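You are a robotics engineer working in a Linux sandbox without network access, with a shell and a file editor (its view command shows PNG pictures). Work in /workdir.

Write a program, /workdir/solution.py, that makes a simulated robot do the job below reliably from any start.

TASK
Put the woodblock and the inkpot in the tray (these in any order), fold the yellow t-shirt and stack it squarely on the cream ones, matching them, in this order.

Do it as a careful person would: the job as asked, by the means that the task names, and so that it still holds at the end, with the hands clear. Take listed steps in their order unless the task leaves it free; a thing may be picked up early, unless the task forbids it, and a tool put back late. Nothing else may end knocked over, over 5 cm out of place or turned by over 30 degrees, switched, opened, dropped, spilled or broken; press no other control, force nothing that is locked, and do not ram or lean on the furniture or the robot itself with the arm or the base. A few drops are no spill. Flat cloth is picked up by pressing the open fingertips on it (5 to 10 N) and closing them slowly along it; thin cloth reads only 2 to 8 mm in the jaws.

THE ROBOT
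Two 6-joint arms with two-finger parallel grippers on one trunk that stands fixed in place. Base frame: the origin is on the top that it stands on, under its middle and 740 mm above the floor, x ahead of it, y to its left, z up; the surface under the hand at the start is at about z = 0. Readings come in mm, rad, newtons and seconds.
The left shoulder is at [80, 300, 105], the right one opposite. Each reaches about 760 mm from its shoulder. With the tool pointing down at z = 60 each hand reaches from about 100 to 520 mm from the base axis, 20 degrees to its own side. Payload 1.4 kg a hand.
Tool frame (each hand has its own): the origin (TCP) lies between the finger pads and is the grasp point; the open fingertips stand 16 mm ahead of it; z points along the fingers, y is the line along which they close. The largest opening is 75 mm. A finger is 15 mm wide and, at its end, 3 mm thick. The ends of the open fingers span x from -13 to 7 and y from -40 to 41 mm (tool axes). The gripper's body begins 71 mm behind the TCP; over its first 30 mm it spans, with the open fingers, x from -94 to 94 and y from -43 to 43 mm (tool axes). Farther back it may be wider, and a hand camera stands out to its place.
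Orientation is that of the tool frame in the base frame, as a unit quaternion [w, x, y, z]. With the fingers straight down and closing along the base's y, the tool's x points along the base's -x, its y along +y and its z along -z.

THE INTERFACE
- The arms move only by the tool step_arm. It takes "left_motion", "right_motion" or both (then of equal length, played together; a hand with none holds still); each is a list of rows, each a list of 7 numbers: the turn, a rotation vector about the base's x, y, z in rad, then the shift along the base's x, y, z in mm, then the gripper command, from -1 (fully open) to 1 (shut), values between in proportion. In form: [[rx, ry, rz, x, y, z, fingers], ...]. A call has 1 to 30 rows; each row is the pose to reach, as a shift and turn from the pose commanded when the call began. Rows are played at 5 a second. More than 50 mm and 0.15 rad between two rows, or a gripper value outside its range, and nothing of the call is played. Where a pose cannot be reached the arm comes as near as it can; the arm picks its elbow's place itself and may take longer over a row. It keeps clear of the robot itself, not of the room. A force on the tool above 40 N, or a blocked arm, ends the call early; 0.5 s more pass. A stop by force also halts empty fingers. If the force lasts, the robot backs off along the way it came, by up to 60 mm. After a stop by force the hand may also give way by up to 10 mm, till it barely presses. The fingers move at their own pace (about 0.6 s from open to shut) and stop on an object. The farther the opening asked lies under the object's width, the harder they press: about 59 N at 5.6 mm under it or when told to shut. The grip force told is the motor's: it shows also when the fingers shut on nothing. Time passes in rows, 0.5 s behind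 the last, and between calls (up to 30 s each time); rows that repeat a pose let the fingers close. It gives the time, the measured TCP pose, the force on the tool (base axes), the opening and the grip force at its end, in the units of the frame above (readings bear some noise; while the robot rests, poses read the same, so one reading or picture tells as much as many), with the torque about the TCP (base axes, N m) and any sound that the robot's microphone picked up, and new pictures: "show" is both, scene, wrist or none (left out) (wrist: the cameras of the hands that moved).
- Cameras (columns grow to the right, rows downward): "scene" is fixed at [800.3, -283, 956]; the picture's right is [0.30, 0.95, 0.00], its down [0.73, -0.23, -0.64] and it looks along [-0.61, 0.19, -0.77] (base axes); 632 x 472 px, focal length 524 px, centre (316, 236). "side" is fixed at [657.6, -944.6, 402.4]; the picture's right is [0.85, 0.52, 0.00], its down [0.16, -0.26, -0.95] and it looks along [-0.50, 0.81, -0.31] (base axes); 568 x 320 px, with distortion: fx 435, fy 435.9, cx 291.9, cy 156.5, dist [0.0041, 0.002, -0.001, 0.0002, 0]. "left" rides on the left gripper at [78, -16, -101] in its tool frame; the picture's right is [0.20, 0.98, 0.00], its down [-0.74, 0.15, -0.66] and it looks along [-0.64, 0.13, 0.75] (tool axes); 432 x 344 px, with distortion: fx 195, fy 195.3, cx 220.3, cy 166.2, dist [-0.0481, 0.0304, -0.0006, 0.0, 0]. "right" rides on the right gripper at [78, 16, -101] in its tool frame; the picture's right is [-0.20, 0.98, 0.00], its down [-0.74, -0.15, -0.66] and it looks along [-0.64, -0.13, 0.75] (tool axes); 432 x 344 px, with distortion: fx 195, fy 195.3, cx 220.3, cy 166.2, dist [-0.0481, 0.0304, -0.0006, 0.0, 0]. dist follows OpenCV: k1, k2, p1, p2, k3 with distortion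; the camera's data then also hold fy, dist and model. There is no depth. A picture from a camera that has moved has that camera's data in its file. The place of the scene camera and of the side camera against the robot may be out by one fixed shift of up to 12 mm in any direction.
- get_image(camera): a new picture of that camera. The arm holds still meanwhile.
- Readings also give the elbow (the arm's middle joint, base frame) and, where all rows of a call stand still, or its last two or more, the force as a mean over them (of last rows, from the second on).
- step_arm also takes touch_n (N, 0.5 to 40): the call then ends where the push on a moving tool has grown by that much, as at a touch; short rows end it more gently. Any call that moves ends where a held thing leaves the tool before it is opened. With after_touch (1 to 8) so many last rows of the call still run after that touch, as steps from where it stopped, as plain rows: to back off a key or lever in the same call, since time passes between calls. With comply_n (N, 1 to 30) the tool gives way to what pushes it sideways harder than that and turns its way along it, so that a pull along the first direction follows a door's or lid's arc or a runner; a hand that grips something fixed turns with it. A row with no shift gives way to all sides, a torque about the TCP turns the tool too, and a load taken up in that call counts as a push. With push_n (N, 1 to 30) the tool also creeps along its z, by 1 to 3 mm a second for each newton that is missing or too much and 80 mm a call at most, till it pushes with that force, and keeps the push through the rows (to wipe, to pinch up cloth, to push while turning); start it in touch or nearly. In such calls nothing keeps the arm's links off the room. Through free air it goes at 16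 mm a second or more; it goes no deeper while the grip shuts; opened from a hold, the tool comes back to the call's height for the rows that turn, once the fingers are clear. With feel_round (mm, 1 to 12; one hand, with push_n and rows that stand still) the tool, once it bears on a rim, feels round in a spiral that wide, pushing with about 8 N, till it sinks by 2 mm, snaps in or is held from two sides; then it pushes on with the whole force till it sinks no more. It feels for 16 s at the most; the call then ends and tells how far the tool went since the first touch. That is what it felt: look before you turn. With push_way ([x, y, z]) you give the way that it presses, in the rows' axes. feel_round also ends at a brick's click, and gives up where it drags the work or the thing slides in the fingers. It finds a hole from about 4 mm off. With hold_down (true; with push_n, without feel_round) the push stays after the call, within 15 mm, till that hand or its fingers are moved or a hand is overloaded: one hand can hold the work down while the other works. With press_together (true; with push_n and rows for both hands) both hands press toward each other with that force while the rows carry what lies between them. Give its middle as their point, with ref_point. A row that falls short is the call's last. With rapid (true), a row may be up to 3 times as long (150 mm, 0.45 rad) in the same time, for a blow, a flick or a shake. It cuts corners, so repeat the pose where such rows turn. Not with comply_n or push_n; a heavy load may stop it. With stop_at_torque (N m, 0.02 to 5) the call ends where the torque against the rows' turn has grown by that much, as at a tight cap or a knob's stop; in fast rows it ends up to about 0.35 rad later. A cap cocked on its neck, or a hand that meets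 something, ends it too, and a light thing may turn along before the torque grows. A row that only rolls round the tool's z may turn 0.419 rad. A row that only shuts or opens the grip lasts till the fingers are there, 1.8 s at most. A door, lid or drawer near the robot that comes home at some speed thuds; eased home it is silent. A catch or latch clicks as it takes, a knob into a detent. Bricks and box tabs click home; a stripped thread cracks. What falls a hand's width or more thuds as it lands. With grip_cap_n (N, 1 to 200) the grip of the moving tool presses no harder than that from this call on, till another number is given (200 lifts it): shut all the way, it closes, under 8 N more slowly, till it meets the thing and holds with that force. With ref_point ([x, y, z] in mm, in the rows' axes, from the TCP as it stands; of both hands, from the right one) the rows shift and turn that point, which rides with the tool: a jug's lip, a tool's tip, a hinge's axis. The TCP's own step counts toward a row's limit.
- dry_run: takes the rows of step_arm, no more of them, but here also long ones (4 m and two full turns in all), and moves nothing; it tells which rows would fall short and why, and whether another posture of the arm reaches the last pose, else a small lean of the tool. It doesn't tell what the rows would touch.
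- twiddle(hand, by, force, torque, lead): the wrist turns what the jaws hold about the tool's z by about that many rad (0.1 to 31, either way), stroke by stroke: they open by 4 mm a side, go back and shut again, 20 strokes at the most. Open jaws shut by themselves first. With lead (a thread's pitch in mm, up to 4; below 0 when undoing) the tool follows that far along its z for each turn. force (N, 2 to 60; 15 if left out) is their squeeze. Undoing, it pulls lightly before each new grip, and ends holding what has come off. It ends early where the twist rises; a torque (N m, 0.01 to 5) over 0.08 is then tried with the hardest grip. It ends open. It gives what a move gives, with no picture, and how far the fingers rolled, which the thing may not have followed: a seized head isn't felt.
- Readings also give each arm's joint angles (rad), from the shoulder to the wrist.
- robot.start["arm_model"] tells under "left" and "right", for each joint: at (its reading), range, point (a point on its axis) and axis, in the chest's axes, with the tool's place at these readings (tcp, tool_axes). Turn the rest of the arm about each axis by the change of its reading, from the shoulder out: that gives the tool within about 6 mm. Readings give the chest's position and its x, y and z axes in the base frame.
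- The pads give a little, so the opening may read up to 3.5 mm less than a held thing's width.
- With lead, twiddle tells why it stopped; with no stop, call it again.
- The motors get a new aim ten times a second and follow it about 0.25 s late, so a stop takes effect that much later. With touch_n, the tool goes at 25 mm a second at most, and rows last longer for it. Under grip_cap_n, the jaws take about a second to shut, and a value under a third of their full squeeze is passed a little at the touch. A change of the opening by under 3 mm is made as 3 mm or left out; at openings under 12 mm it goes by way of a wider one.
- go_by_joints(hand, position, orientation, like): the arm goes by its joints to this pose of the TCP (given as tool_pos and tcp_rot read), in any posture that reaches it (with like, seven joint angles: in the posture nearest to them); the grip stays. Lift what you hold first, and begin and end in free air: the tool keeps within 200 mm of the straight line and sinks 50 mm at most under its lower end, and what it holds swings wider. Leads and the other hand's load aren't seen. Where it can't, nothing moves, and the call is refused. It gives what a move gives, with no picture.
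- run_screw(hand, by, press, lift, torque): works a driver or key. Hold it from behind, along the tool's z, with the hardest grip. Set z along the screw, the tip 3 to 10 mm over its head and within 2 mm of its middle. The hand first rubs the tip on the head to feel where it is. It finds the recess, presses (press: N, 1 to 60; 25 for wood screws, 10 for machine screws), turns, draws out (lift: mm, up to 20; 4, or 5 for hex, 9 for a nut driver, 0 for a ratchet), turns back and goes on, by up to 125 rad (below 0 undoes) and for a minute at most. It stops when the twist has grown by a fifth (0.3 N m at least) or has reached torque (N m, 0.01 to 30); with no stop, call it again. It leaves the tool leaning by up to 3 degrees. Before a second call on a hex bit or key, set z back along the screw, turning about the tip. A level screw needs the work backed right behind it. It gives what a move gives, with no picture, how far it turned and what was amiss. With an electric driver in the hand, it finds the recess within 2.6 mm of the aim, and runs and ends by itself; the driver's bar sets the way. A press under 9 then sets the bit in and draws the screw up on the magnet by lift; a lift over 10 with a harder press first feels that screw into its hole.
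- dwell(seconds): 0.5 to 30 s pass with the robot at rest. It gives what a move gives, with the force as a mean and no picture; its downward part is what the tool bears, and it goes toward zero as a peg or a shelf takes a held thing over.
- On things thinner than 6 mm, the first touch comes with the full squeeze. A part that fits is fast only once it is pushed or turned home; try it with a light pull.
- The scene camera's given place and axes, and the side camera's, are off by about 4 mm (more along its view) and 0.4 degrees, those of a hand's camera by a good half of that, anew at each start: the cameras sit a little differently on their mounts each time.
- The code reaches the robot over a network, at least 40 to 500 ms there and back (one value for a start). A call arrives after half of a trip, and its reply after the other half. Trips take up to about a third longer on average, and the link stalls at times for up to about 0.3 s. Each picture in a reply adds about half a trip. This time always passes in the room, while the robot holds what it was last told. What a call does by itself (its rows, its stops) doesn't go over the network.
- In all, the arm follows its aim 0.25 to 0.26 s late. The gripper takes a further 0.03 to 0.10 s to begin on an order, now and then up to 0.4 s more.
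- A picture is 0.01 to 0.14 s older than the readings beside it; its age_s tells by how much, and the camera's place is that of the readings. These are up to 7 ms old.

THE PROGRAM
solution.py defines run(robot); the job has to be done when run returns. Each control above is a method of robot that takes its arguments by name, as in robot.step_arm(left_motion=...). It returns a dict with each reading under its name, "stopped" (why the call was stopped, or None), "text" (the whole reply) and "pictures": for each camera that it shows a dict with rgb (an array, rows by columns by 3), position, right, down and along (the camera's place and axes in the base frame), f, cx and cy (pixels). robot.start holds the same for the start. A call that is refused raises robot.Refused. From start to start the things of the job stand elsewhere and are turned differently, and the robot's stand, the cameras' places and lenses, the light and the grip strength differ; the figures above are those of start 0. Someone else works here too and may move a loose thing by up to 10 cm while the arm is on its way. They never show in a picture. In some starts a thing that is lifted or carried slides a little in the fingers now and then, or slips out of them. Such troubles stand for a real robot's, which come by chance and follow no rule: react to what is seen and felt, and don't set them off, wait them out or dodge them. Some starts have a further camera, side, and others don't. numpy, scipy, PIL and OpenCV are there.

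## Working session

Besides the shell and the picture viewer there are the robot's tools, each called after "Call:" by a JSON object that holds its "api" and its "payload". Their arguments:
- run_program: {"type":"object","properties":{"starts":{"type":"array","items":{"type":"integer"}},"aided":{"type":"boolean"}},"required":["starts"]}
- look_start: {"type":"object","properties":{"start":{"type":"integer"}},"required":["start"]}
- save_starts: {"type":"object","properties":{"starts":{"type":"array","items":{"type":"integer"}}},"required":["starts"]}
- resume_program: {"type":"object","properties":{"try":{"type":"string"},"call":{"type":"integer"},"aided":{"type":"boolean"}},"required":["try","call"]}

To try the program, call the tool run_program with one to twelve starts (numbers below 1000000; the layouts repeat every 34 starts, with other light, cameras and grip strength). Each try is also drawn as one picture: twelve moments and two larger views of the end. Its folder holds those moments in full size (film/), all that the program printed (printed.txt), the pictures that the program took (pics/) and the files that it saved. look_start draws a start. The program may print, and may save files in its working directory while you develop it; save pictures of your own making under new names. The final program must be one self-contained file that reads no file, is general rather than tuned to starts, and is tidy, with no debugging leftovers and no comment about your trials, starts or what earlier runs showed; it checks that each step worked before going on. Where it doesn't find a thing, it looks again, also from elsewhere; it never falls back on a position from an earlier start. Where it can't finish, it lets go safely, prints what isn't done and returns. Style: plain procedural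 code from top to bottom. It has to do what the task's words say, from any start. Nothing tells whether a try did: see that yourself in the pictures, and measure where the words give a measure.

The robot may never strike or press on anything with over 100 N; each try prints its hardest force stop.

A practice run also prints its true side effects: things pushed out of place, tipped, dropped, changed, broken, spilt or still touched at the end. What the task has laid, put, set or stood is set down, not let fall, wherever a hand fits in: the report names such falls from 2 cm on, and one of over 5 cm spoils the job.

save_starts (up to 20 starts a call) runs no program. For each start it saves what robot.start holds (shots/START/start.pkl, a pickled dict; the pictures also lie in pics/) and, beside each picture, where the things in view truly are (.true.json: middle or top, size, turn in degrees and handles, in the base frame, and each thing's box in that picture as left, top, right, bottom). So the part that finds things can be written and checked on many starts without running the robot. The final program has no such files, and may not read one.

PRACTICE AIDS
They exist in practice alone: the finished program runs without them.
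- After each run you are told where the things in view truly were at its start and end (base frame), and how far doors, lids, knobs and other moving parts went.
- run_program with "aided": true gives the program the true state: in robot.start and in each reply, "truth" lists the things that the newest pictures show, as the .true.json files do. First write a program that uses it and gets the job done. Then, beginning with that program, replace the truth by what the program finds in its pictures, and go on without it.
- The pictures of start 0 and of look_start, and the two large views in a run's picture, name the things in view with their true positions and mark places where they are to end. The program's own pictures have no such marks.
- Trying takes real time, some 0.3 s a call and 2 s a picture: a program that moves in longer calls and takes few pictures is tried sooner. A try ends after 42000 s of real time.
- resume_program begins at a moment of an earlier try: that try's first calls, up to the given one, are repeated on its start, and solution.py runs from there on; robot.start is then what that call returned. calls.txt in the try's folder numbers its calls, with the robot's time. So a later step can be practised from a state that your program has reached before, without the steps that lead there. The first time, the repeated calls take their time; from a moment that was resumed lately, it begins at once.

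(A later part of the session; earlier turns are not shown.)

```bash
cd /workdir; cat dev/kin.py dev/lib1.py dev/p2.py dev/fake.py dev/util.py
```

```text
import numpy as np
from scipy.spatial.transform import Rotation as Rot
DOWN = np.array([[-1.,0,0],[0,1,0],[0,0,-1]])
BASE = {'left':np.array([60.,300.,0]),'right':np.array([60.,-300.,0])}
SIGN = {'left':-1,'right':1}
L1,L2,L3,TZ,TX,KNEE=264.0,252.3,74.1,166.3,44.0,0.240
LIM=np.array([[-2.58,2.58],[-1.536,2.059],[.035,3.054],[-1.536,1.536],[-1.536,1.536],[-2.059,2.059]])
def Rz(a): c,s=np.cos(a),np.sin(a);return np.array([[c,-s,0],[s,c,0],[0,0,1]])
def Ry(a): c,s=np.cos(a),np.sin(a);return np.array([[c,0,s],[0,1,0],[-s,0,c]])
def Rx(a): c,s=np.cos(a),np.sin(a);return np.array([[1,0,0],[0,c,-s],[0,s,c]])
def fk(h,q):
    a2=q[1];a3=q[1]+q[2]-KNEE;a4=q[1]+q[2]+q[3]+np.pi/2
    r=20+L1*np.sin(a2)+L2*np.sin(a3)+L3*np.sin(a4-np.pi/2);z=105+L1*np.cos(a2)+L2*np.cos(a3)+L3*np.cos(a4-np.pi/2)
    R=Rz(q[0])@Ry(a4-np.pi/2)@Rx(q[4])@Rz(q[5])
    return BASE[h]+Rz(q[0])@[r,0,z]+R@[TX,0,TZ],R
def ik(h,p,R):
    w=p-R@[TX,0,TZ]-BASE[h]
    q0=np.arctan2(w[1],w[0]);M=Rz(-q0)@R
    a4=np.arctan2(M[0,2],M[2,2]);a4+=2*np.pi*(a4<-1)
    q4=np.arcsin(np.clip(-M[1,2],-1,1));q5=np.arctan2(M[1,0],M[1,1])
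    r=np.hypot(w[0],w[1])-20-L3*np.sin(a4);z=w[2]-105-L3*np.cos(a4)
    d=np.hypot(r,z);c=(d*d-L1*L1-L2*L2)/(2*L1*L2)
    b=np.arccos(np.clip(c,-1,1))
    q1=np.arctan2(r,z)-np.arctan2(L2*np.sin(b),L1+L2*np.cos(b))
    q=np.array([q0,q1,b+KNEE,a4-q1-b-KNEE,q4,q5])
    return q,min(np.min(q-LIM[:,0]),np.min(LIM[:,1]-q),(L1+L2-d)/100)
import cv2, time, pickle, os
S = {}
T0=time.time()
def quat_R(q): return Rot.from_quat([q[1],q[2],q[3],q[0]]).as_matrix()
def tool(yaw,tilt=0): return Rz(np.radians(yaw))@Ry(-np.radians(tilt))@DOWN
def azim(h,p): return np.degrees(np.arctan2(p[1]-BASE[h][1],p[0]-BASE[h][0]))
def fit(h,p,R,m=.05):
    a=np.radians(azim(h,p));ax=np.array([np.sin(a),-np.cos(a),0])
    for d in range(0,111,1):
        for s in (1,-1):
            Q=Rot.from_rotvec(ax*s*np.radians(d)).as_matrix()@R
            if ik(h,p,Q)[1]>=m: return Q
    return None
def init(robot):
    S['robot']=robot; S['r']=robot.start; S['log']=[]; S['truth']={}
    keep(robot.start,'start',None)
    for h in BASE:
        S[h]=dict(p=np.array(robot.start[h+'_tool_pos'],float),R=quat_R(robot.start[h+'_tcp_rot']),g=-1. if robot.start[h+'_grip_width']>60 else 1.)
        S[h]['W']=S[h]['R']
def keep(r,tag,args):
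    for x in r.get('truth') or []: S['truth'][x['name']]=x
    q={k:v for k,v in r.items() if k!='pictures'};q['cams']={c:{k:v for k,v in p.items() if k!='rgb'} for c,p in (r.get('pictures') or {}).items()}
    S['log'].append(dict(tag=tag,args=args,r=q,wall=time.time(),cmd={h:dict(S[h]) for h in BASE if h in S}))
    with open('log.pkl','wb') as f: pickle.dump(S['log'],f)
def pos(h): return np.array(S['r'][h+'_tool_pos'],float)
def ori(h): return quat_R(S['r'][h+'_tcp_rot'])
def play(paths,tag='',**kw):
    n=max(len(v) for v in paths.values())
    for k in range(0,n,30):
        a={};big=False
        for h,v in paths.items():
            v=(v+[v[-1]]*(n-len(v)))[k:k+30]
            a[h+'_motion']=[[*map(float,Rot.from_matrix(R@S[h]['R'].T).as_rotvec()),*map(float,p-S[h]['p']),float(g)] for p,R,g in v]
            for (p0,R0,_),(p1,R1,_) in zip([(S[h]['p'],S[h]['R'],0)]+v,v):
                big|=np.linalg.norm(p1-p0)>49.5 or Rot.from_matrix(R1@R0.T).magnitude()>.148
            S[h].update(p=v[-1][0].copy(),R=v[-1][1],g=v[-1][2])
        a.update(kw)
        if big:a['rapid']=True
        if k+30<n:a.pop('show',None)
        r=S['r']=S['robot'].step_arm(**a)
        bad=r['stopped'] or 'out of reach' in r['text']
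        if bad:
            print('STOP',tag,[l for l in r['text'].split('\n') if ': [' not in l and '_' not in l[:12]])
            for h in paths: S[h].update(p=pos(h),R=ori(h),W=ori(h))
        keep(r,tag,a)
        if bad: break
    return S['r']
def rows(h,way,step,turn):
    """way: list of (p,R,g) waypoints; returns per-segment needed row counts and a sampler"""
    out=[];p0,W0,g0=S[h]['p'],S[h]['W'],S[h]['g']
    for p,W,g in way:
        out.append((p0,W0,g0,p0 if p is None else np.array(p,float),W0 if W is None else W,g0 if g is None else g))
        p0,W0,g0=out[-1][3:]
    return out
def sample(h,seg,t):
    p0,W0,g0,p1,W1,g1=seg
    q0,q1=ik(h,p0,W0)[0],ik(h,p1,W1)[0]
    p=p0+(p1-p0)*t
    # turn relative to the arm's plane so that the wrist never goes the long way round
    A0,A1=Rz(-np.radians(azim(h,p0)))@W0@DOWN.T,Rz(-np.radians(azim(h,p1)))@W1@DOWN.T
    a,b=Rot.from_matrix(A0).as_rotvec(),Rot.from_matrix(A1).as_rotvec()
    W=Rz(np.radians(azim(h,p)))@Rot.from_rotvec(a+(b-a)*t).as_matrix()@DOWN
    for _ in range(60):
        R=fit(h,p,W)
        if R is not None: break
        d=p-BASE[h]-[0,0,105];p=p-d/np.linalg.norm(d)*(8 if np.linalg.norm(d)>400 else -8)
    else: raise RuntimeError('no pose %s %s'%(h,p))
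    return p,R,g0+(g1-g0)*t
def move(tag='',step=70,turn=.3,hold=0,left=None,right=None,**kw):
    ways={h:rows(h,[(list(x)+[None,None])[:3] for x in (w if isinstance(w,list) else [w])],step,turn) for h,w in (('left',left),('right',right)) if w is not None}
    paths={h:[] for h in ways}
    for k in range(max(len(w) for w in ways.values())):
        segs={h:w[k] for h,w in ways.items() if k<len(w)}
        last={h:paths[h][-1] if paths[h] else (S[h]['p'],S[h]['R'],0) for h in segs}
        st=step[k] if isinstance(step,list) else step
        n=int(max(1,*[np.ceil(np.linalg.norm(s[3]-s[0])/st) for s in segs.values()]))
        while True:
            new={h:[sample(h,s,(i+1)/n) for i in range(n)] for h,s in segs.items()}
            worst=max(Rot.from_matrix(b[1]@a[1].T).magnitude() for h in new for a,b in zip([last[h]]+new[h],new[h]))
            if worst<=turn or n>25: break
            n=max(n+1,int(n*worst/turn))
        for h in ways: paths[h]+=new[h] if h in new else [paths[h][-1]]*n
    for h in ways: paths[h]+=[paths[h][-1]]*hold;S[h]['W']=ways[h][-1][4]
    return play(paths,tag,**kw)
def grasp_pose(h,p,close):
    """close: heading (deg) of the line along which the fingers close"""
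    best=None
    for flip in (0,180):
        for d in range(-90,91,10):
            for t in range(-20,36,5):
                yaw=close-90+flip+d;R=tool(yaw,t)
                q,m=ik(h,np.array([p[0],p[1],10.]),R)
                if m<.08 or ik(h,np.array([p[0],p[1],50.]),R)[1]<.05 or abs(q[5])>1.9: continue
                c=abs(d)+.7*abs(t)+8*abs(q[5])
                if best is None or c<best[0]: best=(c,yaw,t)
    return best and ((best[1]+180)%360-180,best[2])
def gw(w): return 1-w/37.5
def pinch(tag,hands,force=7,n=5,**kw):
    play({h:[(S[h]['p'],S[h]['R'],S[h]['g'])]*4+[(S[h]['p'],S[h]['R'],S[h]['g']+(1-S[h]['g'])*(k+1)/n) for k in range(n)] for h in hands},tag,push_n=force,push_way=[0,0,-1],**kw)
    for h in hands: S[h]['p'][2]=pos(h)[2]-4
    print(tag,[(h,pos(h),S['r'][h+'_grip_width'],S['r'][h+'_force']) for h in hands])
def snap(c,tag=''):
    r=S['robot'].get_image(camera=c);keep(r,tag,c);return r
def shirt():
    y=S['truth']['yellow t-shirt'];return np.array(y['centre']),np.array(y['own_corners']),np.array(y['neck'])
CAMS={8:591,10:604,29:864,1:674,19:710,0:800,22:416,6:735,15:620,17:810,28:838,24:873}
def run(robot):
    init(robot)
    me=min(CAMS,key=lambda k:abs(CAMS[k]-robot.start['pictures']['scene']['position'][0]));k=list(CAMS).index(me)
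    c,oc,nk=shirt();d=oc[2]-oc[3];a=np.arctan2(d[1],d[0])-np.arctan2(-145,144);ad=np.degrees(a)
    H=lambda u,v,z:np.array([c[0],c[1],0])+Rz(a)@[u,v,z]
    b=S['truth']['stock board'];edge=b['centre'][1]-110-180*abs(np.cos(np.radians(b['yaw'])))
    wide=[50,40,60][k%3]
    C=H(72,-78,0);D=H(-78,72,0);up=lambda p,z:np.array([p[0],p[1],z],float)
    print('me',me,'wide',wide,'edge',edge)
    park=np.array([300,150,200.])
    move('look',left=[(up(S['left']['p'],200),),(park,tool(-30))],right=[(up(S['right']['p'],230),),(up(c,260)*[1,1,1]-40*(up(c,0)-BASE['right'])/np.linalg.norm(up(c,0)-BASE['right']),tool(azim('right',c)))],step=100,show='both')
    outC=ad-30;outD=ad+180
    if me not in (8,10,29,1):
        yaw,t=grasp_pose('right',C,outC+90)
        move('toC',right=[(up(C,150),tool(yaw,t),gw(wide)),(up(C,32),)],hold=1,show='wrist')
        pinch('pinchC0',['right'],show='wrist')
        tgt=np.array([220,min(edge-70,-130) if me!=19 else -100,0]);turn=(90-outC+180)%360-180
        print('turn',turn,yaw,t)
        z=[60,150,250][k%3]
        y2=np.clip((yaw+turn-azim('right',tgt)+180)%360-180,-105,105)+azim('right',tgt);turn=y2-yaw
        move('dragC',right=[(up(C,z),),(up(tgt,z)-[0,50,0],),(up(tgt,24),tool(y2,0))],step=50,show='scene')
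        move('letC',right=[(None,None,gw(40)),(None,),(up(tgt,160),),([260,-380,260],tool(-40),-1)],show='both')
        outC+=turn
        c,oc,nk=shirt()
        C=up(oc[2],0)
        if np.linalg.norm(oc[3,:2]-D[:2])>32:
            print('D moved',oc[3]-D);v=oc[3]-c;outD=np.degrees(np.arctan2(v[1],v[0]));D=up(oc[3],0)
    if not grasp_pose('left',C,outC+90) or not grasp_pose('right',D,outD+90): print('unreachable',C,D);return
    yl,tl=grasp_pose('left',C,outC+90);yr,tr=grasp_pose('right',D,outD+90)
    print('grasps',yl,tl,yr,tr,outC,outD)
    move('toCD',left=[(up(C,170),tool(yl,tl),gw(wide)),(up(C,32),)],right=[(up(D,170),tool(yr,tr),gw(wide)),(up(D,32),)],hold=1,show='wrist')
    pinch('pinchCD',['left','right'],show='both')
    yL=min(edge-40,50)
    mid=max(yL-200,-250)
    L=lambda x,s,z:np.array([x,mid+s/2,z]);Rr=lambda x,s,z:np.array([x,mid-s/2,z])
    move('lift',left=[(up(C,150),),(L(430,330,520),tool(-50,60))],right=[(up(D,150),),(Rr(430,330,520),tool(-10,60))],step=50,hold=3,show='both')
    snap('side')
    c,oc,nk=shirt();span=np.linalg.norm(oc[2]-nk)+np.linalg.norm(oc[3]-nk);print('span',span,oc,nk,S['r']['left_grip_width'],S['r']['right_grip_width'])
    span=float(np.clip(span+10,330,560))
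    move('stretch',left=(L(430,span,520),),right=(Rr(430,span,520),),step=25,hold=2,show='both')
    snap('side')
    c,oc,nk=shirt();print('span',np.linalg.norm(oc[2]-nk)+np.linalg.norm(oc[3]-nk),oc,nk)
    if k%2:
        move('shake',left=[(L(430,span-30,z),) for z in (420,540,420,520)],right=[(Rr(430,span-30,z),) for z in (420,540,420,520)],step=130,turn=.44,hold=2,show='scene')
    mid=yL-span/2
    xe=S['truth'].get('purple block',{'centre':[350]})['centre'][0]+180
    x0=xe+(40 if k%4<2 else -30);z0=150 if k%4<2 else 400
    way=[(x0,480),(x0,z0),(180,70),(135,26)] if k%4<2 else [(x0,500),(x0,z0),(180,70),(135,26)]
    move('lay',left=[(L(x,span,z),tool(azim('left',L(x,span,z)),0 if z<100 else 40)) for x,z in way],right=[(Rr(x,span,z),tool(azim('right',Rr(x,span,z)),0 if z<100 else 40)) for x,z in way],step=[70,70,45,30],show='both')
    move('let',left=[(None,None,gw(50)),(None,),(L(135,span,180),),([250,200,250],tool(-30))],right=[(None,None,gw(50)),(None,),(Rr(135,span,180),),([200,mid-100,380],tool(azim('right',[300,mid-100]),10))],show='both')
    snap('side');print(shirt())
"""kinematic stand-in for the robot: checks rows, reach and the row limits"""
import sys,os,pickle,json,numpy as np,time
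sys.path.insert(0,'/workdir/dev')
from kin import *;import util
class Fake:
    class Refused(Exception): pass
    def __init__(s,i):
        s.start=util.start(i);s.start['truth']=[x for c in ('side','scene') for x in json.load(open(f'/workdir/shots/{i}/pics/000_{c}.true.json'))['things']]
        s.c={};s.t=0;s.n=0
        for h in BASE:
            q=s.start[h+'_tcp_rot'];s.c[h]=(np.array(s.start[h+'_tool_pos']),Rot.from_quat([*q[1:],q[0]]).as_matrix(),-1)
    def rep(s):
        r=dict(s.start);r['time_s']=s.t
        for h,(p,R,g) in s.c.items():
            q=Rot.from_matrix(R).as_quat();r[h+'_tool_pos']=list(p);r[h+'_tcp_rot']=[q[3],*q[:3]];r[h+'_grip_width']=max(4,37.5*(1-g))
        return r
    def get_image(s,camera): s.t+=.3;return s.rep()
    def step_arm(s,left_motion=None,right_motion=None,rapid=False,push_n=None,**kw):
        s.n+=1
        if left_motion and right_motion: assert len(left_motion)==len(right_motion)
        for h,m in (('left',left_motion),('right',right_motion)):
            if not m: continue
            assert 1<=len(m)<=30 and not(rapid and push_n)
            p0,R0,_=s.c[h];lp,lR=p0,R0;k=3 if rapid else 1;lq=ik(h,p0,R0)[0]
            for row in m:
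                p=p0+row[3:6];R=Rot.from_rotvec(row[:3]).as_matrix()@R0
                assert np.linalg.norm(p-lp)<=50*k and Rot.from_matrix(R@lR.T).magnitude()<=.15*k and abs(row[6])<=1,(h,s.n,np.linalg.norm(p-lp),Rot.from_matrix(R@lR.T).magnitude(),row[6])
                q,mg=ik(h,p,R)
                if mg<0: print('UNREACH',s.n,h,p.round(),q.round(2))
                if np.abs(q-lq).max()>.6: print('JUMP',s.n,h,p.round(),(q-lq).round(2))
                cam=p+R@[78,16 if h=='right' else -16,-101]
                if cam[2]<40: print('CAMLOW',s.n,h,cam.round())
                lp,lR,lq=p,R,q
            if push_n: lp=np.array([lp[0],lp[1],16.])
            s.c[h]=(lp,lR,m[-1][6])
        s.t+=len(left_motion or right_motion)*.2+.8
        return s.rep()
if __name__=='__main__':
    src=open('/workdir/solution.py').read();os.makedirs('/tmp/fk',exist_ok=True);os.chdir('/tmp/fk')
    for i in map(int,sys.argv[1:]):
        g={};exec(compile(src,'solution.py','exec'),g);f=Fake(i);t=time.time()
        pr=print;g['print']=lambda *a,**k:None if os.environ.get('Q') else pr(*a,**k)
        g['run'](f);print('start',i,'time',round(f.t,1),'calls',f.n,'cpu',round(time.time()-t,1))
import pickle,json,numpy as np,cv2
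def proj(p,P):
    d=np.asarray(P,float)-np.array(p['position']);x=d@p['right'];y=d@p['down'];z=d@p['along']
    x,y=x/z,y/z
    if p.get('dist') is not None:
        k1,k2,p1,p2,k3=p['dist'];r=x*x+y*y;s=1+k1*r+k2*r*r+k3*r**3
        x,y=x*s+2*p1*x*y+p2*(r+2*x*x),y*s+p1*(r+2*y*y)+2*p2*x*y
    return np.stack([p['f']*x+p['cx'],p.get('fy',p['f'])*y+p['cy']],-1)
def start(i): return pickle.load(open(f'/workdir/shots/{i}/start.pkl','rb'))
def things(i):
    T={}
    for c in ['side','left','right','scene']:
        for x in json.load(open(f'/workdir/shots/{i}/pics/000_{c}.true.json'))['things']:
            n=x['name']
            if n=='tray' and 'top' in x: n='traytop'
            if n.startswith('folded'): n='cream%d'%(x['centre'][2]>30)
            T[n]=x
    return T
def load(f):
    p=json.load(open(f[:-4]+'.json'));p['rgb']=cv2.imread(f)[...,::-1].copy()
    for k in ('position','right','down','along'):p[k]=np.array(p[k])
    return p
import glob
def topview(p,x0=0,x1=620,y0=-800,y1=200,z=3,s=1.):
    X,Y=np.meshgrid(np.arange(x0,x1,s),np.arange(y0,y1,s),indexing='ij')
    uv=proj(p,np.stack([X,Y,z+0*X],-1)).astype(np.float32)
    return cv2.remap(p['rgb'][...,::-1].copy(),uv[...,0],uv[...,1],cv2.INTER_CUBIC)
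def log(run,i): return pickle.load(open(f'/workdir/runs/{run:03d}_start{i}/log.pkl','rb'))
def pics(run,i,tag,cam):
    """files of the pictures that camera took in calls with this tag"""
    L=log(run,i);fs=sorted(glob.glob(f'/workdir/runs/{run:03d}_start{i}/pics/*_{cam}.png'))
    tags=[e['tag'] for e in L if cam in e['r']['cams']]
    return [f for f,t in zip(fs,tags) if t==tag]
def yel(e): return ([x for x in e['r'].get('truth') or [] if x['name'].startswith('yel')] or [None])[0]
def crop(p,P,mm,n=480):
    u=proj(p,P);s=np.dot(np.array(P)-p['position'],p['along'])/p['f'];k=n/(mm/s)
    return cv2.warpAffine(p['rgb'][...,::-1].copy(),np.array([[k,0,n/2-k*u[0]],[0,k,n/2-k*u[1]]]),(n,n),flags=cv2.INTER_CUBIC)
```

```bash
cd /workdir; cat dev/lab.py dev/t4.py dev/mont.py; cat dev/cloth.py | head -220
```

```text
"""strategy bench: two point-like hands on the local shirt"""
from cloth import *
import cloth
from mont import mont
from scipy.spatial.transform import Rotation as Rot
from kin import *
A3=lambda *a:np.array(a,float)
def tool(yaw,tilt=0): return Rz(np.radians(yaw))@Ry(-np.radians(tilt))@DOWN
HANDS={h:dict(p=A3(0,0,900),R=DOWN,at=[]) for h in 'lr'};IMS=[];LAB=[];EXTRA=[None]
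def boxtris(c,h,yaw,col):
    v=np.array([[x,y,z] for x in(-1,1) for y in(-1,1) for z in(-1,1)])*h@Rz(np.radians(yaw)).T+c
    f=[(1,3,7,5,1),(0,1,3,2,.7),(4,5,7,6,.8),(0,1,5,4,.6),(2,3,7,6,.75)]
    return np.array([v[[q[0],q[k],q[k+1]]] for q in f for k in(1,2)]),np.array([np.array(col)*q[4] for q in f for k in(1,2)])
def world(front=530,pile=(380,30,0)):
    B=[((front-1000,0,-50),(1000,2000,50),0,15,F[0]),((pile[0],pile[1],22),(114,94,26),pile[2],8,F[1])]
    boxes(B);t=[boxtris(B[0][0],B[0][1],0,(120,150,125)),boxtris(B[1][0],B[1][1],B[1][3-1],(235,230,220))];EXTRA[0]=(np.vstack([x[0] for x in t]),np.vstack([x[1] for x in t]))
def tick():
    k=0
    for H in HANDS.values():
        for t,w,q,cur in H['at']:
            new=H['p']+H['R']@q;AT[k]=4*t;AW[k]=[*w,1/(w@w)];AP[k,:3]=cur;AV[k,:3]=(new-cur)/50;cur[:]=new;k+=1
    K[2]=k;advance(5)
def wait(s):
    for _ in range(round(s*30)): tick()
def go(l=None,r=None,v=250,dl=None,dr=None):
    """straight moves; dl, dr: rotation vectors (deg)"""
    G={h:(HANDS[h]['p'].copy(),HANDS[h]['R'],A3(*p),np.radians(d if d is not None else [0,0,0])) for h,p,d in(('l',l,dl),('r',r,dr)) if p is not None}
    n=int(max(np.linalg.norm(g[2]-g[0]) for g in G.values())/v*30)+3;s=0
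    ts=np.convolve(np.r_[np.zeros(4),np.arange(1,n+1)/n,np.ones(4)],np.ones(5)/5,'valid')
    for s in ts:
        for h,(p0,R0,p1,d) in G.items(): HANDS[h]['p']=p0+(p1-p0)*s;HANDS[h]['R']=Rot.from_rotvec(d*s).as_matrix()@R0
        tick()
def pinch(l=None,r=None,w=45,layers=99):
    """l, r: (x, y, heading of closing line)"""
    J=[]
    for h,a in(('l',l),('r',r)):
        if a is None: continue
        R=tool(a[2]-90);p=A3(a[0],a[1],0);hs=hits(p);z0=hs[-1][0]-1 if hs else 0;p[2]=z0+16;HANDS[h].update(p=p,R=R,at=[])
        for x in(-6,5):
            for s in(-1,0,1):
                c=p+R@[x,s*w/2,0];hs=hits(c)[:layers];n=len(hs)
                for k,(z,t,wt) in enumerate(hs):
                    cur=A3(c[0],c[1],z);q0=R.T@(cur-p);m=n-1-k
                    q1=A3(x,s*(1.6+2.2*m),16-1.5-2*m) if s else A3(x,0,16-w/2+1-2.2*m)
                    HANDS[h]['at'].append([t,wt,q0.copy(),cur]);J.append((HANDS[h]['at'][-1],q0,q1,A3(x,s*w/2,16-1.2-2.1*m),s))
    for u in np.arange(1,7)/6:
        for a,q0,q1,qp,s in J: a[2][:]=q0+(qp-q0)*u
        tick()
    for u in np.arange(1,25)/24:
        for a,q0,q1,qp,s in J: a[2][:]=qp+(q1-qp)*(u if s else np.sqrt(1-(1-u)**2))
        tick()
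def let(hs='lr'):
    for h in hs: HANDS[h]['at']=[]
    wait(.8)
def shot(tag,kind='t',mm=650):
    c=(X[:,:3].min(0)+X[:,:3].max(0))/2
    for k in kind: IMS.append(view(c,*{'t':((0,0,-1),(-1,0,0)),'o':((-1,.6,-.55),(0,0,1)),'b':((1,-.5,-.4),(0,0,1)),'x':((-1,0,-.12),(0,0,1)),'y':((0,1,-.12),(0,0,1)),'n':((1,0,-.12),(0,0,1))}[k],mm=mm,n=320,extra=EXTRA[0]));LAB.append(tag)
def done(cols=6,out='/workdir/pics/m.png'): mont(IMS,out,cols,320,LAB)
def at(u,v): return X[near(u,v),:3].astype(float)
def save(f): np.save(f,X)
def load(f): X[:]=np.load(f);V[:]=0
def height(c,yaw=0,n=200):
    """height map (2 mm cells, rows along the axis) and the u,v,face seen there"""
    R=Rz(np.radians(yaw))
    def project(A): A=(A-[c[0],c[1],0])@R;return np.stack([n/2+A[:,1]/2,n/2+A[:,0]/2,(A[:,2]+1000)/1000],1)
    _,m,z=draw(project,A3(c[0],c[1],5000),n,n);t=IB[:n*n].reshape(n,n,4)[...,2].astype(int)*m
    return np.where(m,z*1000-1000,0),m,UVT[t]
def judge(c,yaw=0,z0=48):
    z,m,uv=height(c,yaw);r,k=np.nonzero(m);x,y=(r-100)*2.,(k-100)*2.;inner=cv2.erode(m.astype(np.uint8),np.ones((15,15)))>0
    g=np.hypot(*np.gradient(z,2));A=(X[:,:3]-[c[0],c[1],0])@Rz(np.radians(yaw));nk=(A[near(0,60)]+A[near(0,-60)])/2
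    ys=[y[(x>a)&(x<a+30)] for a in(-90,60)]
    return dict(W=np.ptp(y),L=np.ptp(x),y0=y.min(),y1=y.max(),x0=x.min(),x1=x.max(),wn=np.ptp(ys[0]),wf=np.ptp(ys[1]),fill=100*m.sum()*4/np.ptp(x)/np.ptp(y),neck=nk[1]-(y.min()+y.max())/2,top=z.max()-z0,med=np.median(z[m])-z0,sd=z[inner].std(),steep=100*(g[inner]>.58).mean())
def fmt(d): return ' '.join('%s %.0f'%kv for kv in d.items())
def path(f,pts,v=200):
    """smooth run through (s,z) points; f(s,z)->(left,right)"""
    pts=np.array(pts,float);d=np.r_[0,np.cumsum(np.linalg.norm(np.diff(pts[:,:2],axis=0),axis=1)+1e-3)];n=int(d[-1]/v*30)+1
    Q=np.stack([np.interp(np.r_[np.zeros(5),np.linspace(0,d[-1],n),np.full(5,d[-1])],d,pts[:,k]) for k in range(pts.shape[1])],1)
    Q=np.stack([np.convolve(Q[:,k],np.ones(6)/6,'valid') for k in range(Q.shape[1])],1);R0={h:HANDS[h]['R'] for h in 'lr'}
    for q in Q:
        o=f(*q)
        for k,h in enumerate('lr'):
            HANDS[h]['p']=A3(*o[k])
            if len(o)>2: HANDS[h]['R']=Rot.from_rotvec(np.radians(o[2])).as_matrix()@R0[h]
        tick()
from lab import *
import sys,os
MAT=[(15,.5,.6),(13,.8,.4),(17,.4,.8)];mi=int(sys.argv[1]);mat=MAT[mi];material(*mat);px,py=380,130;world(900,(px,py,0))
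f='/tmp/G%d.npy'%mi
if not os.path.exists(f):
    flat((150,-330),0);wait(.8);u,v=34,100
    pinch((*at(u,v)[:2],0),(*at(u,-v)[:2],0),w=40);sep=2*v+3
    F2=lambda s,z,t=0:((230+s,-330+sep/2,z),(230+s,-330-sep/2,z),(0,-t,0))
    go(*F2(100,460)[:2],dl=(0,-40,0),dr=(0,-40,0));go(*F2(-60,440)[:2]);wait(.7)
    path(F2,[(-60,440,0),(-25,402,0),(200,185,0),(205,175,0),(10,30,-40),(0,22,-40)],220);let();save(f)
    print('hem',(at(435,0)-230)[0].round(),'collar',(at(0,60)-230)[0].round(),'fold',(X[:,0].max()-230).round())
    load(f);x0,x1=at(0,60)[0],X[:,0].max();yc=at(100,0)[1]
    pinch((x1-27,yc+88,90),(x0+38,yc+88,90),w=45);d=x1-27-x0-38;xn=px-112+38;xf=xn+d
    go((x1-27,yc,380),(x0+38,yc,380));go((xf,py+90,410),(xn,py+90,410));wait(1);print('low',X[:,2].min())
    import pickle;pickle.dump((X.copy(),HANDS,xn,xf),open(f+'.pkl','wb'))
import pickle
for name,pts in eval(open('/tmp/var.txt').read()).items():
    x,H,xn,xf=pickle.load(open(f+'.pkl','rb'));X[:]=x;V[:]=0;HANDS.update(H)
    F2=lambda s,z,t=0:((xf,py+s,48+z),(xn,py+s,48+z),(-t,0,0))
    path(F2,[(90,362,0)]+pts[0],200);shot('turn','x',450);path(F2,pts[0][-1:]+pts[1],200)
    let();shot(name,'tx',330);print(mi,name,fmt(judge((px,py))))
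done(3,'/tmp/o%d.png'%mi)
import sys,cv2,numpy as np
def mont(files,out,cols=4,w=480,labels=None):
    ims=[]
    for k,f in enumerate(files):
        im=cv2.imread(f) if isinstance(f,str) else f
        im=cv2.resize(im,(w,int(w*im.shape[0]/im.shape[1])),interpolation=cv2.INTER_CUBIC if w>im.shape[1] else cv2.INTER_AREA)
        t=labels[k] if labels else (f.split('/')[-3][-8:]+' '+f.split('/')[-1][:-4] if isinstance(f,str) else str(k))
        cv2.putText(im,t,(3,13),0,.45,(0,0,0),3);cv2.putText(im,t,(3,13),0,.45,(255,255,255),1)
        ims.append(im)
    rows=[]
    for k in range(0,len(ims),cols):
        r=ims[k:k+cols];h=max(i.shape[0] for i in r)
        r=[np.pad(i,((0,h-i.shape[0]),(0,0),(0,0))) for i in r]
        r=np.hstack(r);rows.append(np.pad(r,((0,0),(0,cols*w-r.shape[1]),(0,0))))
    cv2.imwrite(out,np.vstack(rows))
if __name__=='__main__':
    mont(sys.argv[3:],'/workdir/pics/m.png',int(sys.argv[1]),int(sys.argv[2]))
"""local two-layer shirt (XPBD) + rasteriser"""
import numpy as np,cv2
from scipy.spatial import Delaunay
from jit import jit,arr
H0=11.5
def pattern():
    half=[((0,60),'s'),((26,130),'s'),((100,245),'o'),((178,200),'s'),((172,166),'s'),((435,166),'o')]
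    pts=[(np.array(p,float),k) for p,k in half];pts+=[(np.array([p[0],-p[1]]),k) for (p,_),k in zip(pts[::-1],['s','s','o','s','s','n'])]
    out=[];key={};U=[];side=[];T=[]
    for face,depth in ((1,62),(-1,12)):
        B=[];seam=[]
        for i,(p,k) in enumerate(pts):
            q=pts[(i+1)%len(pts)][0]
            if k=='n':
                t=np.linspace(0,np.pi,200);c=np.stack([depth*np.sin(t),-60*np.cos(t)],1);s=np.r_[0,np.cumsum(np.linalg.norm(np.diff(c,axis=0),axis=1))];n=round(s[-1]/H0)
                seg=[c[np.searchsorted(s,s[-1]*j/n)] for j in range(n)]
            else: n=max(1,round(np.linalg.norm(q-p)/H0));seg=[p+(q-p)*j/n for j in range(n)]
            B+=seg;seam+=[k=='s' or j==0 for j in range(n)]
        B=np.array(B);poly=B.astype(np.float32)
        rg=np.random.RandomState(face+5)
        G=np.array([(u+(j%2)*H0/2,j*H0*.866) for j in range(-26,27) for u in np.arange(0,440,H0)])+rg.randn(53*39,2)*.5
        G=G[[cv2.pointPolygonTest(poly,tuple(map(float,g)),True)>H0*.55 for g in G]]
        Q=np.vstack([B,G])
        for it in range(6):
            t=Delaunay(Q).simplices;t=t[[cv2.pointPolygonTest(poly,tuple(map(float,c)),True)>1 for c in Q[t].mean(1)]]
            if it==5: break
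            s=np.zeros_like(Q);n=np.zeros(len(Q))
            for a in range(3): np.add.at(s,t[:,a],Q[t].sum(1)-Q[t[:,a]]);np.add.at(n,t[:,a],2)
            Q[len(B):]=(s/n[:,None])[len(B):]
        ix=[]
        for j,q in enumerate(Q):
            sm=j<len(B) and seam[j];k=(round(q[0],2),round(q[1],2))
            if sm and k in key: ix.append(key[k]);continue
            ix.append(len(U));U.append(q);side.append(0 if sm else face)
            if sm: key[k]=ix[-1]
        a,b=Q[t[:,1]]-Q[t[:,0]],Q[t[:,2]]-Q[t[:,0]];f=(a[:,0]*b[:,1]-a[:,1]*b[:,0])*face<0;t[f]=t[f][:,::-1]
        T+=[(*np.array(ix)[x],face) for x in t]
    return np.array(U),np.array(side),np.array(T)
UV,SIDE,TRI=pattern();N=len(UV);NT=len(TRI)
ed={}
for t in TRI:
    for k in range(3): ed.setdefault(tuple(sorted((t[k],t[(k+1)%3]))),[]).append(t[(k+2)%3])
rg=np.random.RandomState(0);EL=list(ed);rg.shuffle(EL);NE=len(EL);BL=[(*e,*ed[e]) for e in EL if len(ed[e])==2];NB=len(BL)
X=arr('X',N,'v');P=arr('P',N,'v');V=arr('V',N,'v');E=arr('E',2*NE,'i');RL=arr('RL',NE,'f');BI=arr('BI',4*NB,'i');BK=arr('BK',2*NB,'v');T=arr('T',4*NT,'i');TG=arr('TG',4*NT,'v')
HEAD=arr('HEAD',32768,'i');NEXT=arr('NEXT',NT,'i');CEN=arr('CEN',NT,'v');MAXC=200000;CI=arr('CI',2*MAXC,'i');CS=arr('CS',MAXC,'f');K=arr('K',16,'i');F=arr('F',16,'f')
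BOX=arr('BOX',64,'v');AT=arr('AT',256,'i');AW=arr('AW',256,'v');AP=arr('AP',256,'v');AV=arr('AV',256,'v')
UVV=arr('UVV',N,'v');UVT=arr('UVT',NT,'v');UVV[:,:2]=UV;UVV[:,2]=SIDE;UVT[:,:2]=UV[TRI[:,:3]].mean(1);UVT[:,2]=TRI[:,3]
E[:]=np.array(EL).ravel();RL[:]=[np.linalg.norm(UV[a]-UV[b]) for a,b in EL];BI[:]=np.array(BL).ravel();T[:]=TRI.ravel()
def cot(a,b): return a@b/abs(a[0]*b[1]-a[1]*b[0])
def area(a,b): return abs(a[0]*b[1]-a[1]*b[0])/2
MASS=sum(area(UV[t[1]]-UV[t[0]],UV[t[2]]-UV[t[0]]) for t in TRI)/N;DT=1/1500
KS=[];AS=[]
for a,b,c,d in BL:
    e=UV[b]-UV[a];c1,c2,c3,c4=cot(e,UV[c]-UV[a]),cot(e,UV[d]-UV[a]),cot(-e,UV[c]-UV[b]),cot(-e,UV[d]-UV[b])
    KS.append([c1/(c1+c3),c2/(c2+c4),(c1+c3)/np.sqrt(e@e),(c2+c4)/np.sqrt(e@e),e@e]);AS.append(area(e,UV[c]-UV[a])+area(e,UV[d]-UV[a]))
KS=np.array(KS);AS=np.array(AS)
def material(c=15,mu_t=.5,mu_c=.6,damp=3.,squash=.3,th=2.):
    p,q,a,b,ee=KS.T;den=a*a+b*b+(a*p+b*q)**2+(a*(1-p)+b*(1-q))**2+MASS*AS/ee/(9810*c**3*DT*DT)
    BK[:NB]=np.stack([p,q,a/den,b/den],1)
    F[:6]=[mu_t,mu_c,1-damp*DT,squash,th,0]
@jit
def geom():
    for t in range(0,4*NT,4):
        a=X[T[t]];u=X[T[t+1]]-a;v=X[T[t+2]]-a;n=cross(u,v);s=1/(dot(n,n)+1e-6)
        TG[t]=a;TG[t+1]=n*sqrt(s);TG[t+2]=cross(v,n)*s;TG[t+3]=cross(n,u)*s
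@jit
def broad():
    geom()
    for i in range(32768): HEAD[i]=-1
    for t in range(NT):
        c=(X[T[4*t]]+X[T[4*t+1]]+X[T[4*t+2]])*.333333;CEN[t]=c;c=c*.08
        h=(int(c.x)&31)|((int(c.y)&31)<<5)|((int(c.z)&31)<<10);NEXT[t]=HEAD[h];HEAD[h]=t
    m=0
    for i in range(N):
        p=X[i];c=p*.08;cx=int(c.x);cy=int(c.y);cz=int(c.z)
        for z in range(cz-1,cz+2):
            for y in range(cy-1,cy+2):
                for x in range(cx-1,cx+2):
                    t=HEAD[(x&31)|((y&31)<<5)|((z&31)<<10)]
                    while t>=0:
                        r=p-CEN[t]
                        if dot(r,r)<130:
                            q=4*t;r=p-TG[q];d=dot(r,TG[q+1]);u=dot(r,TG[q+2]);v=dot(r,TG[q+3])
                            if abs(d)<6 and min(u,v,1-u-v)>-.33 and T[q]!=i and T[q+1]!=i and T[q+2]!=i and m<MAXC:
                                CI[2*m]=i;CI[2*m+1]=q;CS[m]=1.
                                r=UVV[i]-UVT[t]
                                if d<0 or r.x*r.x+r.y*r.y<70 and UVV[i].z*UVT[t].z<0: CS[m]=-1.
                                m+=1
                        t=NEXT[t]
    K[0]=m
@jit
def sub():
    g=vec(0,0,-9810*1.0)*DT;f=F[2];sq=F[3]*.5;th=F[4]
    for i in range(N):
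        v=(V[i]+g)*f;P[i]=X[i];X[i]=X[i]+v*DT
    for k in range(NB):
        q=4*k;a=BI[q];b=BI[q+1];c=BI[q+2];d=BI[q+3];w=BK[k];o=X[a]
        e=X[b]-o;u=cross(e,X[c]-o);v=cross(X[d]-o,e);s=1/sqrt(vec(dot(u,u),dot(v,v),dot(e,e),1)+1e-4);u=u*s.x;v=v*s.y
        h=sqrt(max(dot(u,v)*.5+.5,1e-4));h=min(max(dot(cross(u,v),e)*s.z/(2*h*(1+h)),-1),1);h=h*(4-.86*h*h)
        u=u*(h*w.z);v=v*(h*w.w)
        X[c]+=u;X[d]+=v;r=u*w.x+v*w.y;X[b]-=r;X[a]=o-u-v+r
    for k in range(NE):
        a=E[2*k];b=E[2*k+1];r=X[b]-X[a];e=1-RL[k]/sqrt(dot(r,r));r=r*max(e*.5,e*sq)
        X[a]+=r;X[b]-=r
    for k in range(K[2]):
        q=AT[k];a=T[q];b=T[q+1];c=T[q+2];w=AW[k];AP[k]+=AV[k]
        r=(AP[k]-X[a]*w.x-X[b]*w.y-X[c]*w.z)*w.w
        X[a]+=r*w.x;X[b]+=r*w.y;X[c]+=r*w.z
    geom()
    for k in range(K[0]):
        i=CI[2*k];q=CI[2*k+1];r=X[i]-TG[q];n=TG[q+1]*CS[k];h=dot(r,n)
        if h>th+.3: continue
        u=dot(r,TG[q+2]).x;v=dot(r,TG[q+3]).x;w=1-u-v;o=min(u,v,w)
        if o<-.03:
            if h<0: CS[k]=-CS[k]
            if o<-.2: continue
        u=max(u,0);v=max(v,0);w=max(w,0);s=1/(u+v+w);u*=s;v*=s;w*=s
        a=T[q];b=T[q+1];c=T[q+2];r=X[i]-X[a]*w-X[b]*u-X[c]*v
        if o<-.03:
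            h=sqrt(dot(r,r))+1e-6;n=r/h
        else: h=dot(r,n)
        if h>=th: continue
        e=min(th-h,1.);m=r-(P[i]-P[a]*w-P[b]*u-P[c]*v);mn=dot(m,n);m=m-n*mn
        e=min(e,max(-mn,0)+.06)
        r=(n*e-m*min(1,F[1]*e/(sqrt(dot(m,m))+1e-9)))/(1+u*u+v*v+w*w)
        X[i]+=r;X[a]-=r*w;X[b]-=r*u;X[c]-=r*v
    for k in range(0,4*K[1],4):
        o=BOX[k];hs=BOX[k+1];ax=BOX[k+2];ay=vec(-ax.y,ax.x,0);rad=BOX[k+3].x
        for i in range(N):
            r=X[i]-o
            if r.z>hs.z+rad: continue
            r=vec(dot(r,ax),dot(r,ay),r.z);r=r-min(max(r,-hs),hs);h=sqrt(dot(r,r))
            if h>=rad or h<1e-6: continue
            n=(ax*r.x+ay*r.y+vec(0,0,r.z))/h;e=rad-h;m=X[i]-P[i];m=m-n*dot(m,n)
            X[i]+=n*e-m*min(1,BOX[k+3].y*e/(sqrt(dot(m,m))+1e-9))
    top=0.
    for i in range(N):
        v=(X[i]-P[i])/DT;V[i]=v;top+=dot(v,v)
    F[5]=sqrt(top/N)
@jit
def advance(n:int):
    for j in range(n):
        broad()
        for k in range(10): sub()
def boxes(L):
    """(centre, half size, yaw deg, rounding, mu)"""
    for k,(c,h,yaw,rad,mu) in enumerate(L):
        BOX[4*k:4*k+4]=[[*c,0],[*(np.array(h)-rad),0],[np.cos(np.radians(yaw)),np.sin(np.radians(yaw)),0,0],[rad+1,mu,0,0]]
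    K[1]=len(L)
def flat(p,yaw):
    c,s=np.cos(np.radians(yaw)),np.sin(np.radians(yaw))
    X[:,0]=p[0]+c*UV[:,0]-s*UV[:,1];X[:,1]=p[1]+s*UV[:,0]+c*UV[:,1];X[:,2]=2.3+1.2*SIDE;V[:]=0
def hits(p):
    """layers under the point p, top first: (z, triangle, weights)"""
    A=X[TRI[:,:3],:3].astype(float);u=A[:,1]-A[:,0];v=A[:,2]-A[:,0];r=np.array(p[:2])-A[:,0,:2];d=u[:,0]*v[:,1]-u[:,1]*v[:,0]+1e-9
    a=(r[:,0]*v[:,1]-r[:,1]*v[:,0])/d;b=(u[:,0]*r[:,1]-u[:,1]*r[:,0])/d;W=np.stack([1-a-b,a,b],1)
    return sorted([(W[t]@A[t,:,2],t,W[t]) for t in np.where(W.min(1)>=0)[0]],key=lambda x:-x[0])
def near(u,v,face=1): return int(np.argmin(np.hypot(UV[:,0]-u,UV[:,1]-v)+1000*(SIDE==-face)))
# ---- rasteriser: screen triangles -> triangle id and weights per pixel
MW=1400;ZB=arr('ZB',MW*1000,'f');IB=arr('IB',MW*1000,'v');SV=arr('SV',3*NT+9000,'v')
@jit
def raster(n:int,w:int,h:int):
    for i in range(w*h): ZB[i]=0.
    for t in range(n):
        a=SV[3*t];b=SV[3*t+1];c=SV[3*t+2];lo=min(a,b,c);hi=max(a,b,c)
        if lo.z<=0: continue
        u=b-a;v=c-a;d=1/(u.x*v.y-u.y*v.x+1e-9)
        for y in range(max(int(lo.y)+1,0),min(int(hi.y)+1,h)):
            for x in range(max(int(lo.x)+1,0),min(int(hi.x)+1,w)):
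                rx=x-a.x;ry=y-a.y;p=(rx*v.y-ry*v.x)*d;q=(u.x*ry-u.y*rx)*d
                if min(p,q,1-p-q)>=-1e-4:
                    z=a.z+p*u.z+q*v.z
                    if z>ZB[y*w+x]: ZB[y*w+x]=z;IB[y*w+x]=vec(p*b.z/z,q*c.z/z,t)
def texture(face):
    im=np.zeros((450,520,3),np.uint8);im[:]=(225,185,70);c=lambda u,v:(int(v+260),int(u));dk=(170,135,50)
    cv2.line(im,c(418,-170),c(418,170),dk,2)
    for r in (0,): cv2.ellipse(im,c(0,0),(78,80 if face>0 else 30),0,0,180,dk,3)
    for s in (1,-1): cv2.polylines(im,[np.array([c(26,130*s),c(90,131*s),c(140,142*s),c(172,166*s)])],False,dk,2);cv2.line(im,c(92,232*s),c(175,186*s),dk,2)
    if face>0:
        for v in range(-55,56,11): cv2.line(im,c(128+v*.15,v-6),c(172+v*.15,v+4),(70,105,60),5)
    return im
TEX=np.stack([texture(1),texture(-1)]).astype(np.float32)
def draw(project,eye,w,h,extra=None,tint=False):
    """project(points)->(x,y,1/depth); extra=(triangles n,3,3 ; colours n,3). Returns rgb, mask, 1/depth"""
    A=X[:,:3].astype(float);S=project(A)[TRI[:,:3]].reshape(-1,3)
    if extra is not None: S=np.vstack([S,project(extra[0].reshape(-1,3))])
    SV[:len(S),:3]=S;raster(len(S)//3,w,h)
    z=ZB[:w*h].reshape(h,w).copy();m=z>0;I=IB[:w*h].reshape(h,w,4)[m];t=I[:,2].astype(int);col=np.zeros((len(t),3));c=t<NT
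    fn=np.cross(A[TRI[:,1]]-A[TRI[:,0]],A[TRI[:,2]]-A[TRI[:,0]]);vn=np.zeros_like(A)
    for k in range(3): np.add.at(vn,TRI[:,k],fn)
    tc=t[c];W=np.stack([1-I[c,0]-I[c,1],I[c,0],I[c,1]],1)[...,None];v=TRI[tc,:3]
    n=(vn[v]*W).sum(1);n/=np.linalg.norm(n,axis=1,keepdims=True)+1e-9;uv=(UV[v]*W).sum(1);out=((eye-A[v[:,0]])*fn[tc]).sum(1)>0;n[~out]*=-1
    back=(TRI[tc,3]<0)|~out;tx=TEX[back.astype(int),np.clip(uv[:,0],0,449).astype(int),np.clip(uv[:,1]+260,0,519).astype(int)]
    if tint: tx[TRI[tc,3]<0]*=[1,.72,.9];tx[abs(uv[:,1])>131+np.clip(uv[:,0]-110,0,70)*.6]*=[.8,1,2.4]
    col[c]=tx*(.55+.47*np.clip(n@[.35,.3,.887],-.5,1))[:,None]
    if extra is not None: col[~c]=extra[1][t[~c]-NT]
    im=np.zeros((h,w,3),np.float32);im[m]=col
    return im,m,z
def view(c,look=(0,0,-1),up=(-1,0,0),mm=700,n=420,extra=None):
    a=np.array(look,float);a/=np.linalg.norm(a);r=np.cross(a,up);r/=np.linalg.norm(r);d=np.cross(a,r);eye=np.array(c)-a*4000;k=2*n/mm*4000
    def project(A): A=A-eye;z=A@a;return np.stack([n+k*(A@r)/z,n+k*(A@d)/z,1/z],1)
    im,m,z=draw(project,eye,2*n,2*n,extra,True);im[~m]=(110,125,110)
    dep=np.where(m,1/np.maximum(z,1e-9),4600).astype(np.float32);im*=np.clip(1-np.clip(dep-cv2.GaussianBlur(cv2.erode(dep,np.ones((3,3))),(0,0),2)-2,0,8)/20,0,1)[...,None]
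    return cv2.resize(np.clip(im,0,255).astype(np.uint8),(n,n),interpolation=cv2.INTER_AREA)[...,::-1].copy()
material()
if __name__=='__main__':
    import time;from mont import mont
    print(N,NT,NE,NB);boxes([((0,0,-50),(2000,2000,50),0,8,.5)]);flat((100,0),0);t=time.time();advance(150);print(time.time()-t,K[0],F[5],X[:,2].max(),np.ptp(X[UV[:,0]>400,1]))
    ims=[view((320,0,0)),view((320,0,0),(-1,.5,-.5),(0,0,1))]
    k=0;J=[near(97,235),near(97,-235)]
    for j in J:
        for z,t,w in hits(X[j]): AT[k]=4*t;AW[k]=[*w,1/(w@w)];AP[k]=[*X[j,:2],z,0];k+=1
    K[2]=k
    for d,s in (((0,0,450),2),((0,0,0),1.5),((-100,0,-100),1),((-345,0,-345),2),((0,0,0),.5)):
        AV[:k,:3]=np.array(d)/(s*1500);t=time.time();advance(int(s*150));print((time.time()-t)/s,K[0],F[5],X[:,2].min(),X[:,2].max())
        ims.append(view(X[:,:3].mean(0),(-1,.7,-.5),(0,0,1)))
    K[2]=0;advance(150);print(F[5],X[:,2].max());ims.append(view(X[:,:3].mean(0)))
    mont(ims,'/workdir/pics/m.png',4,420)
```

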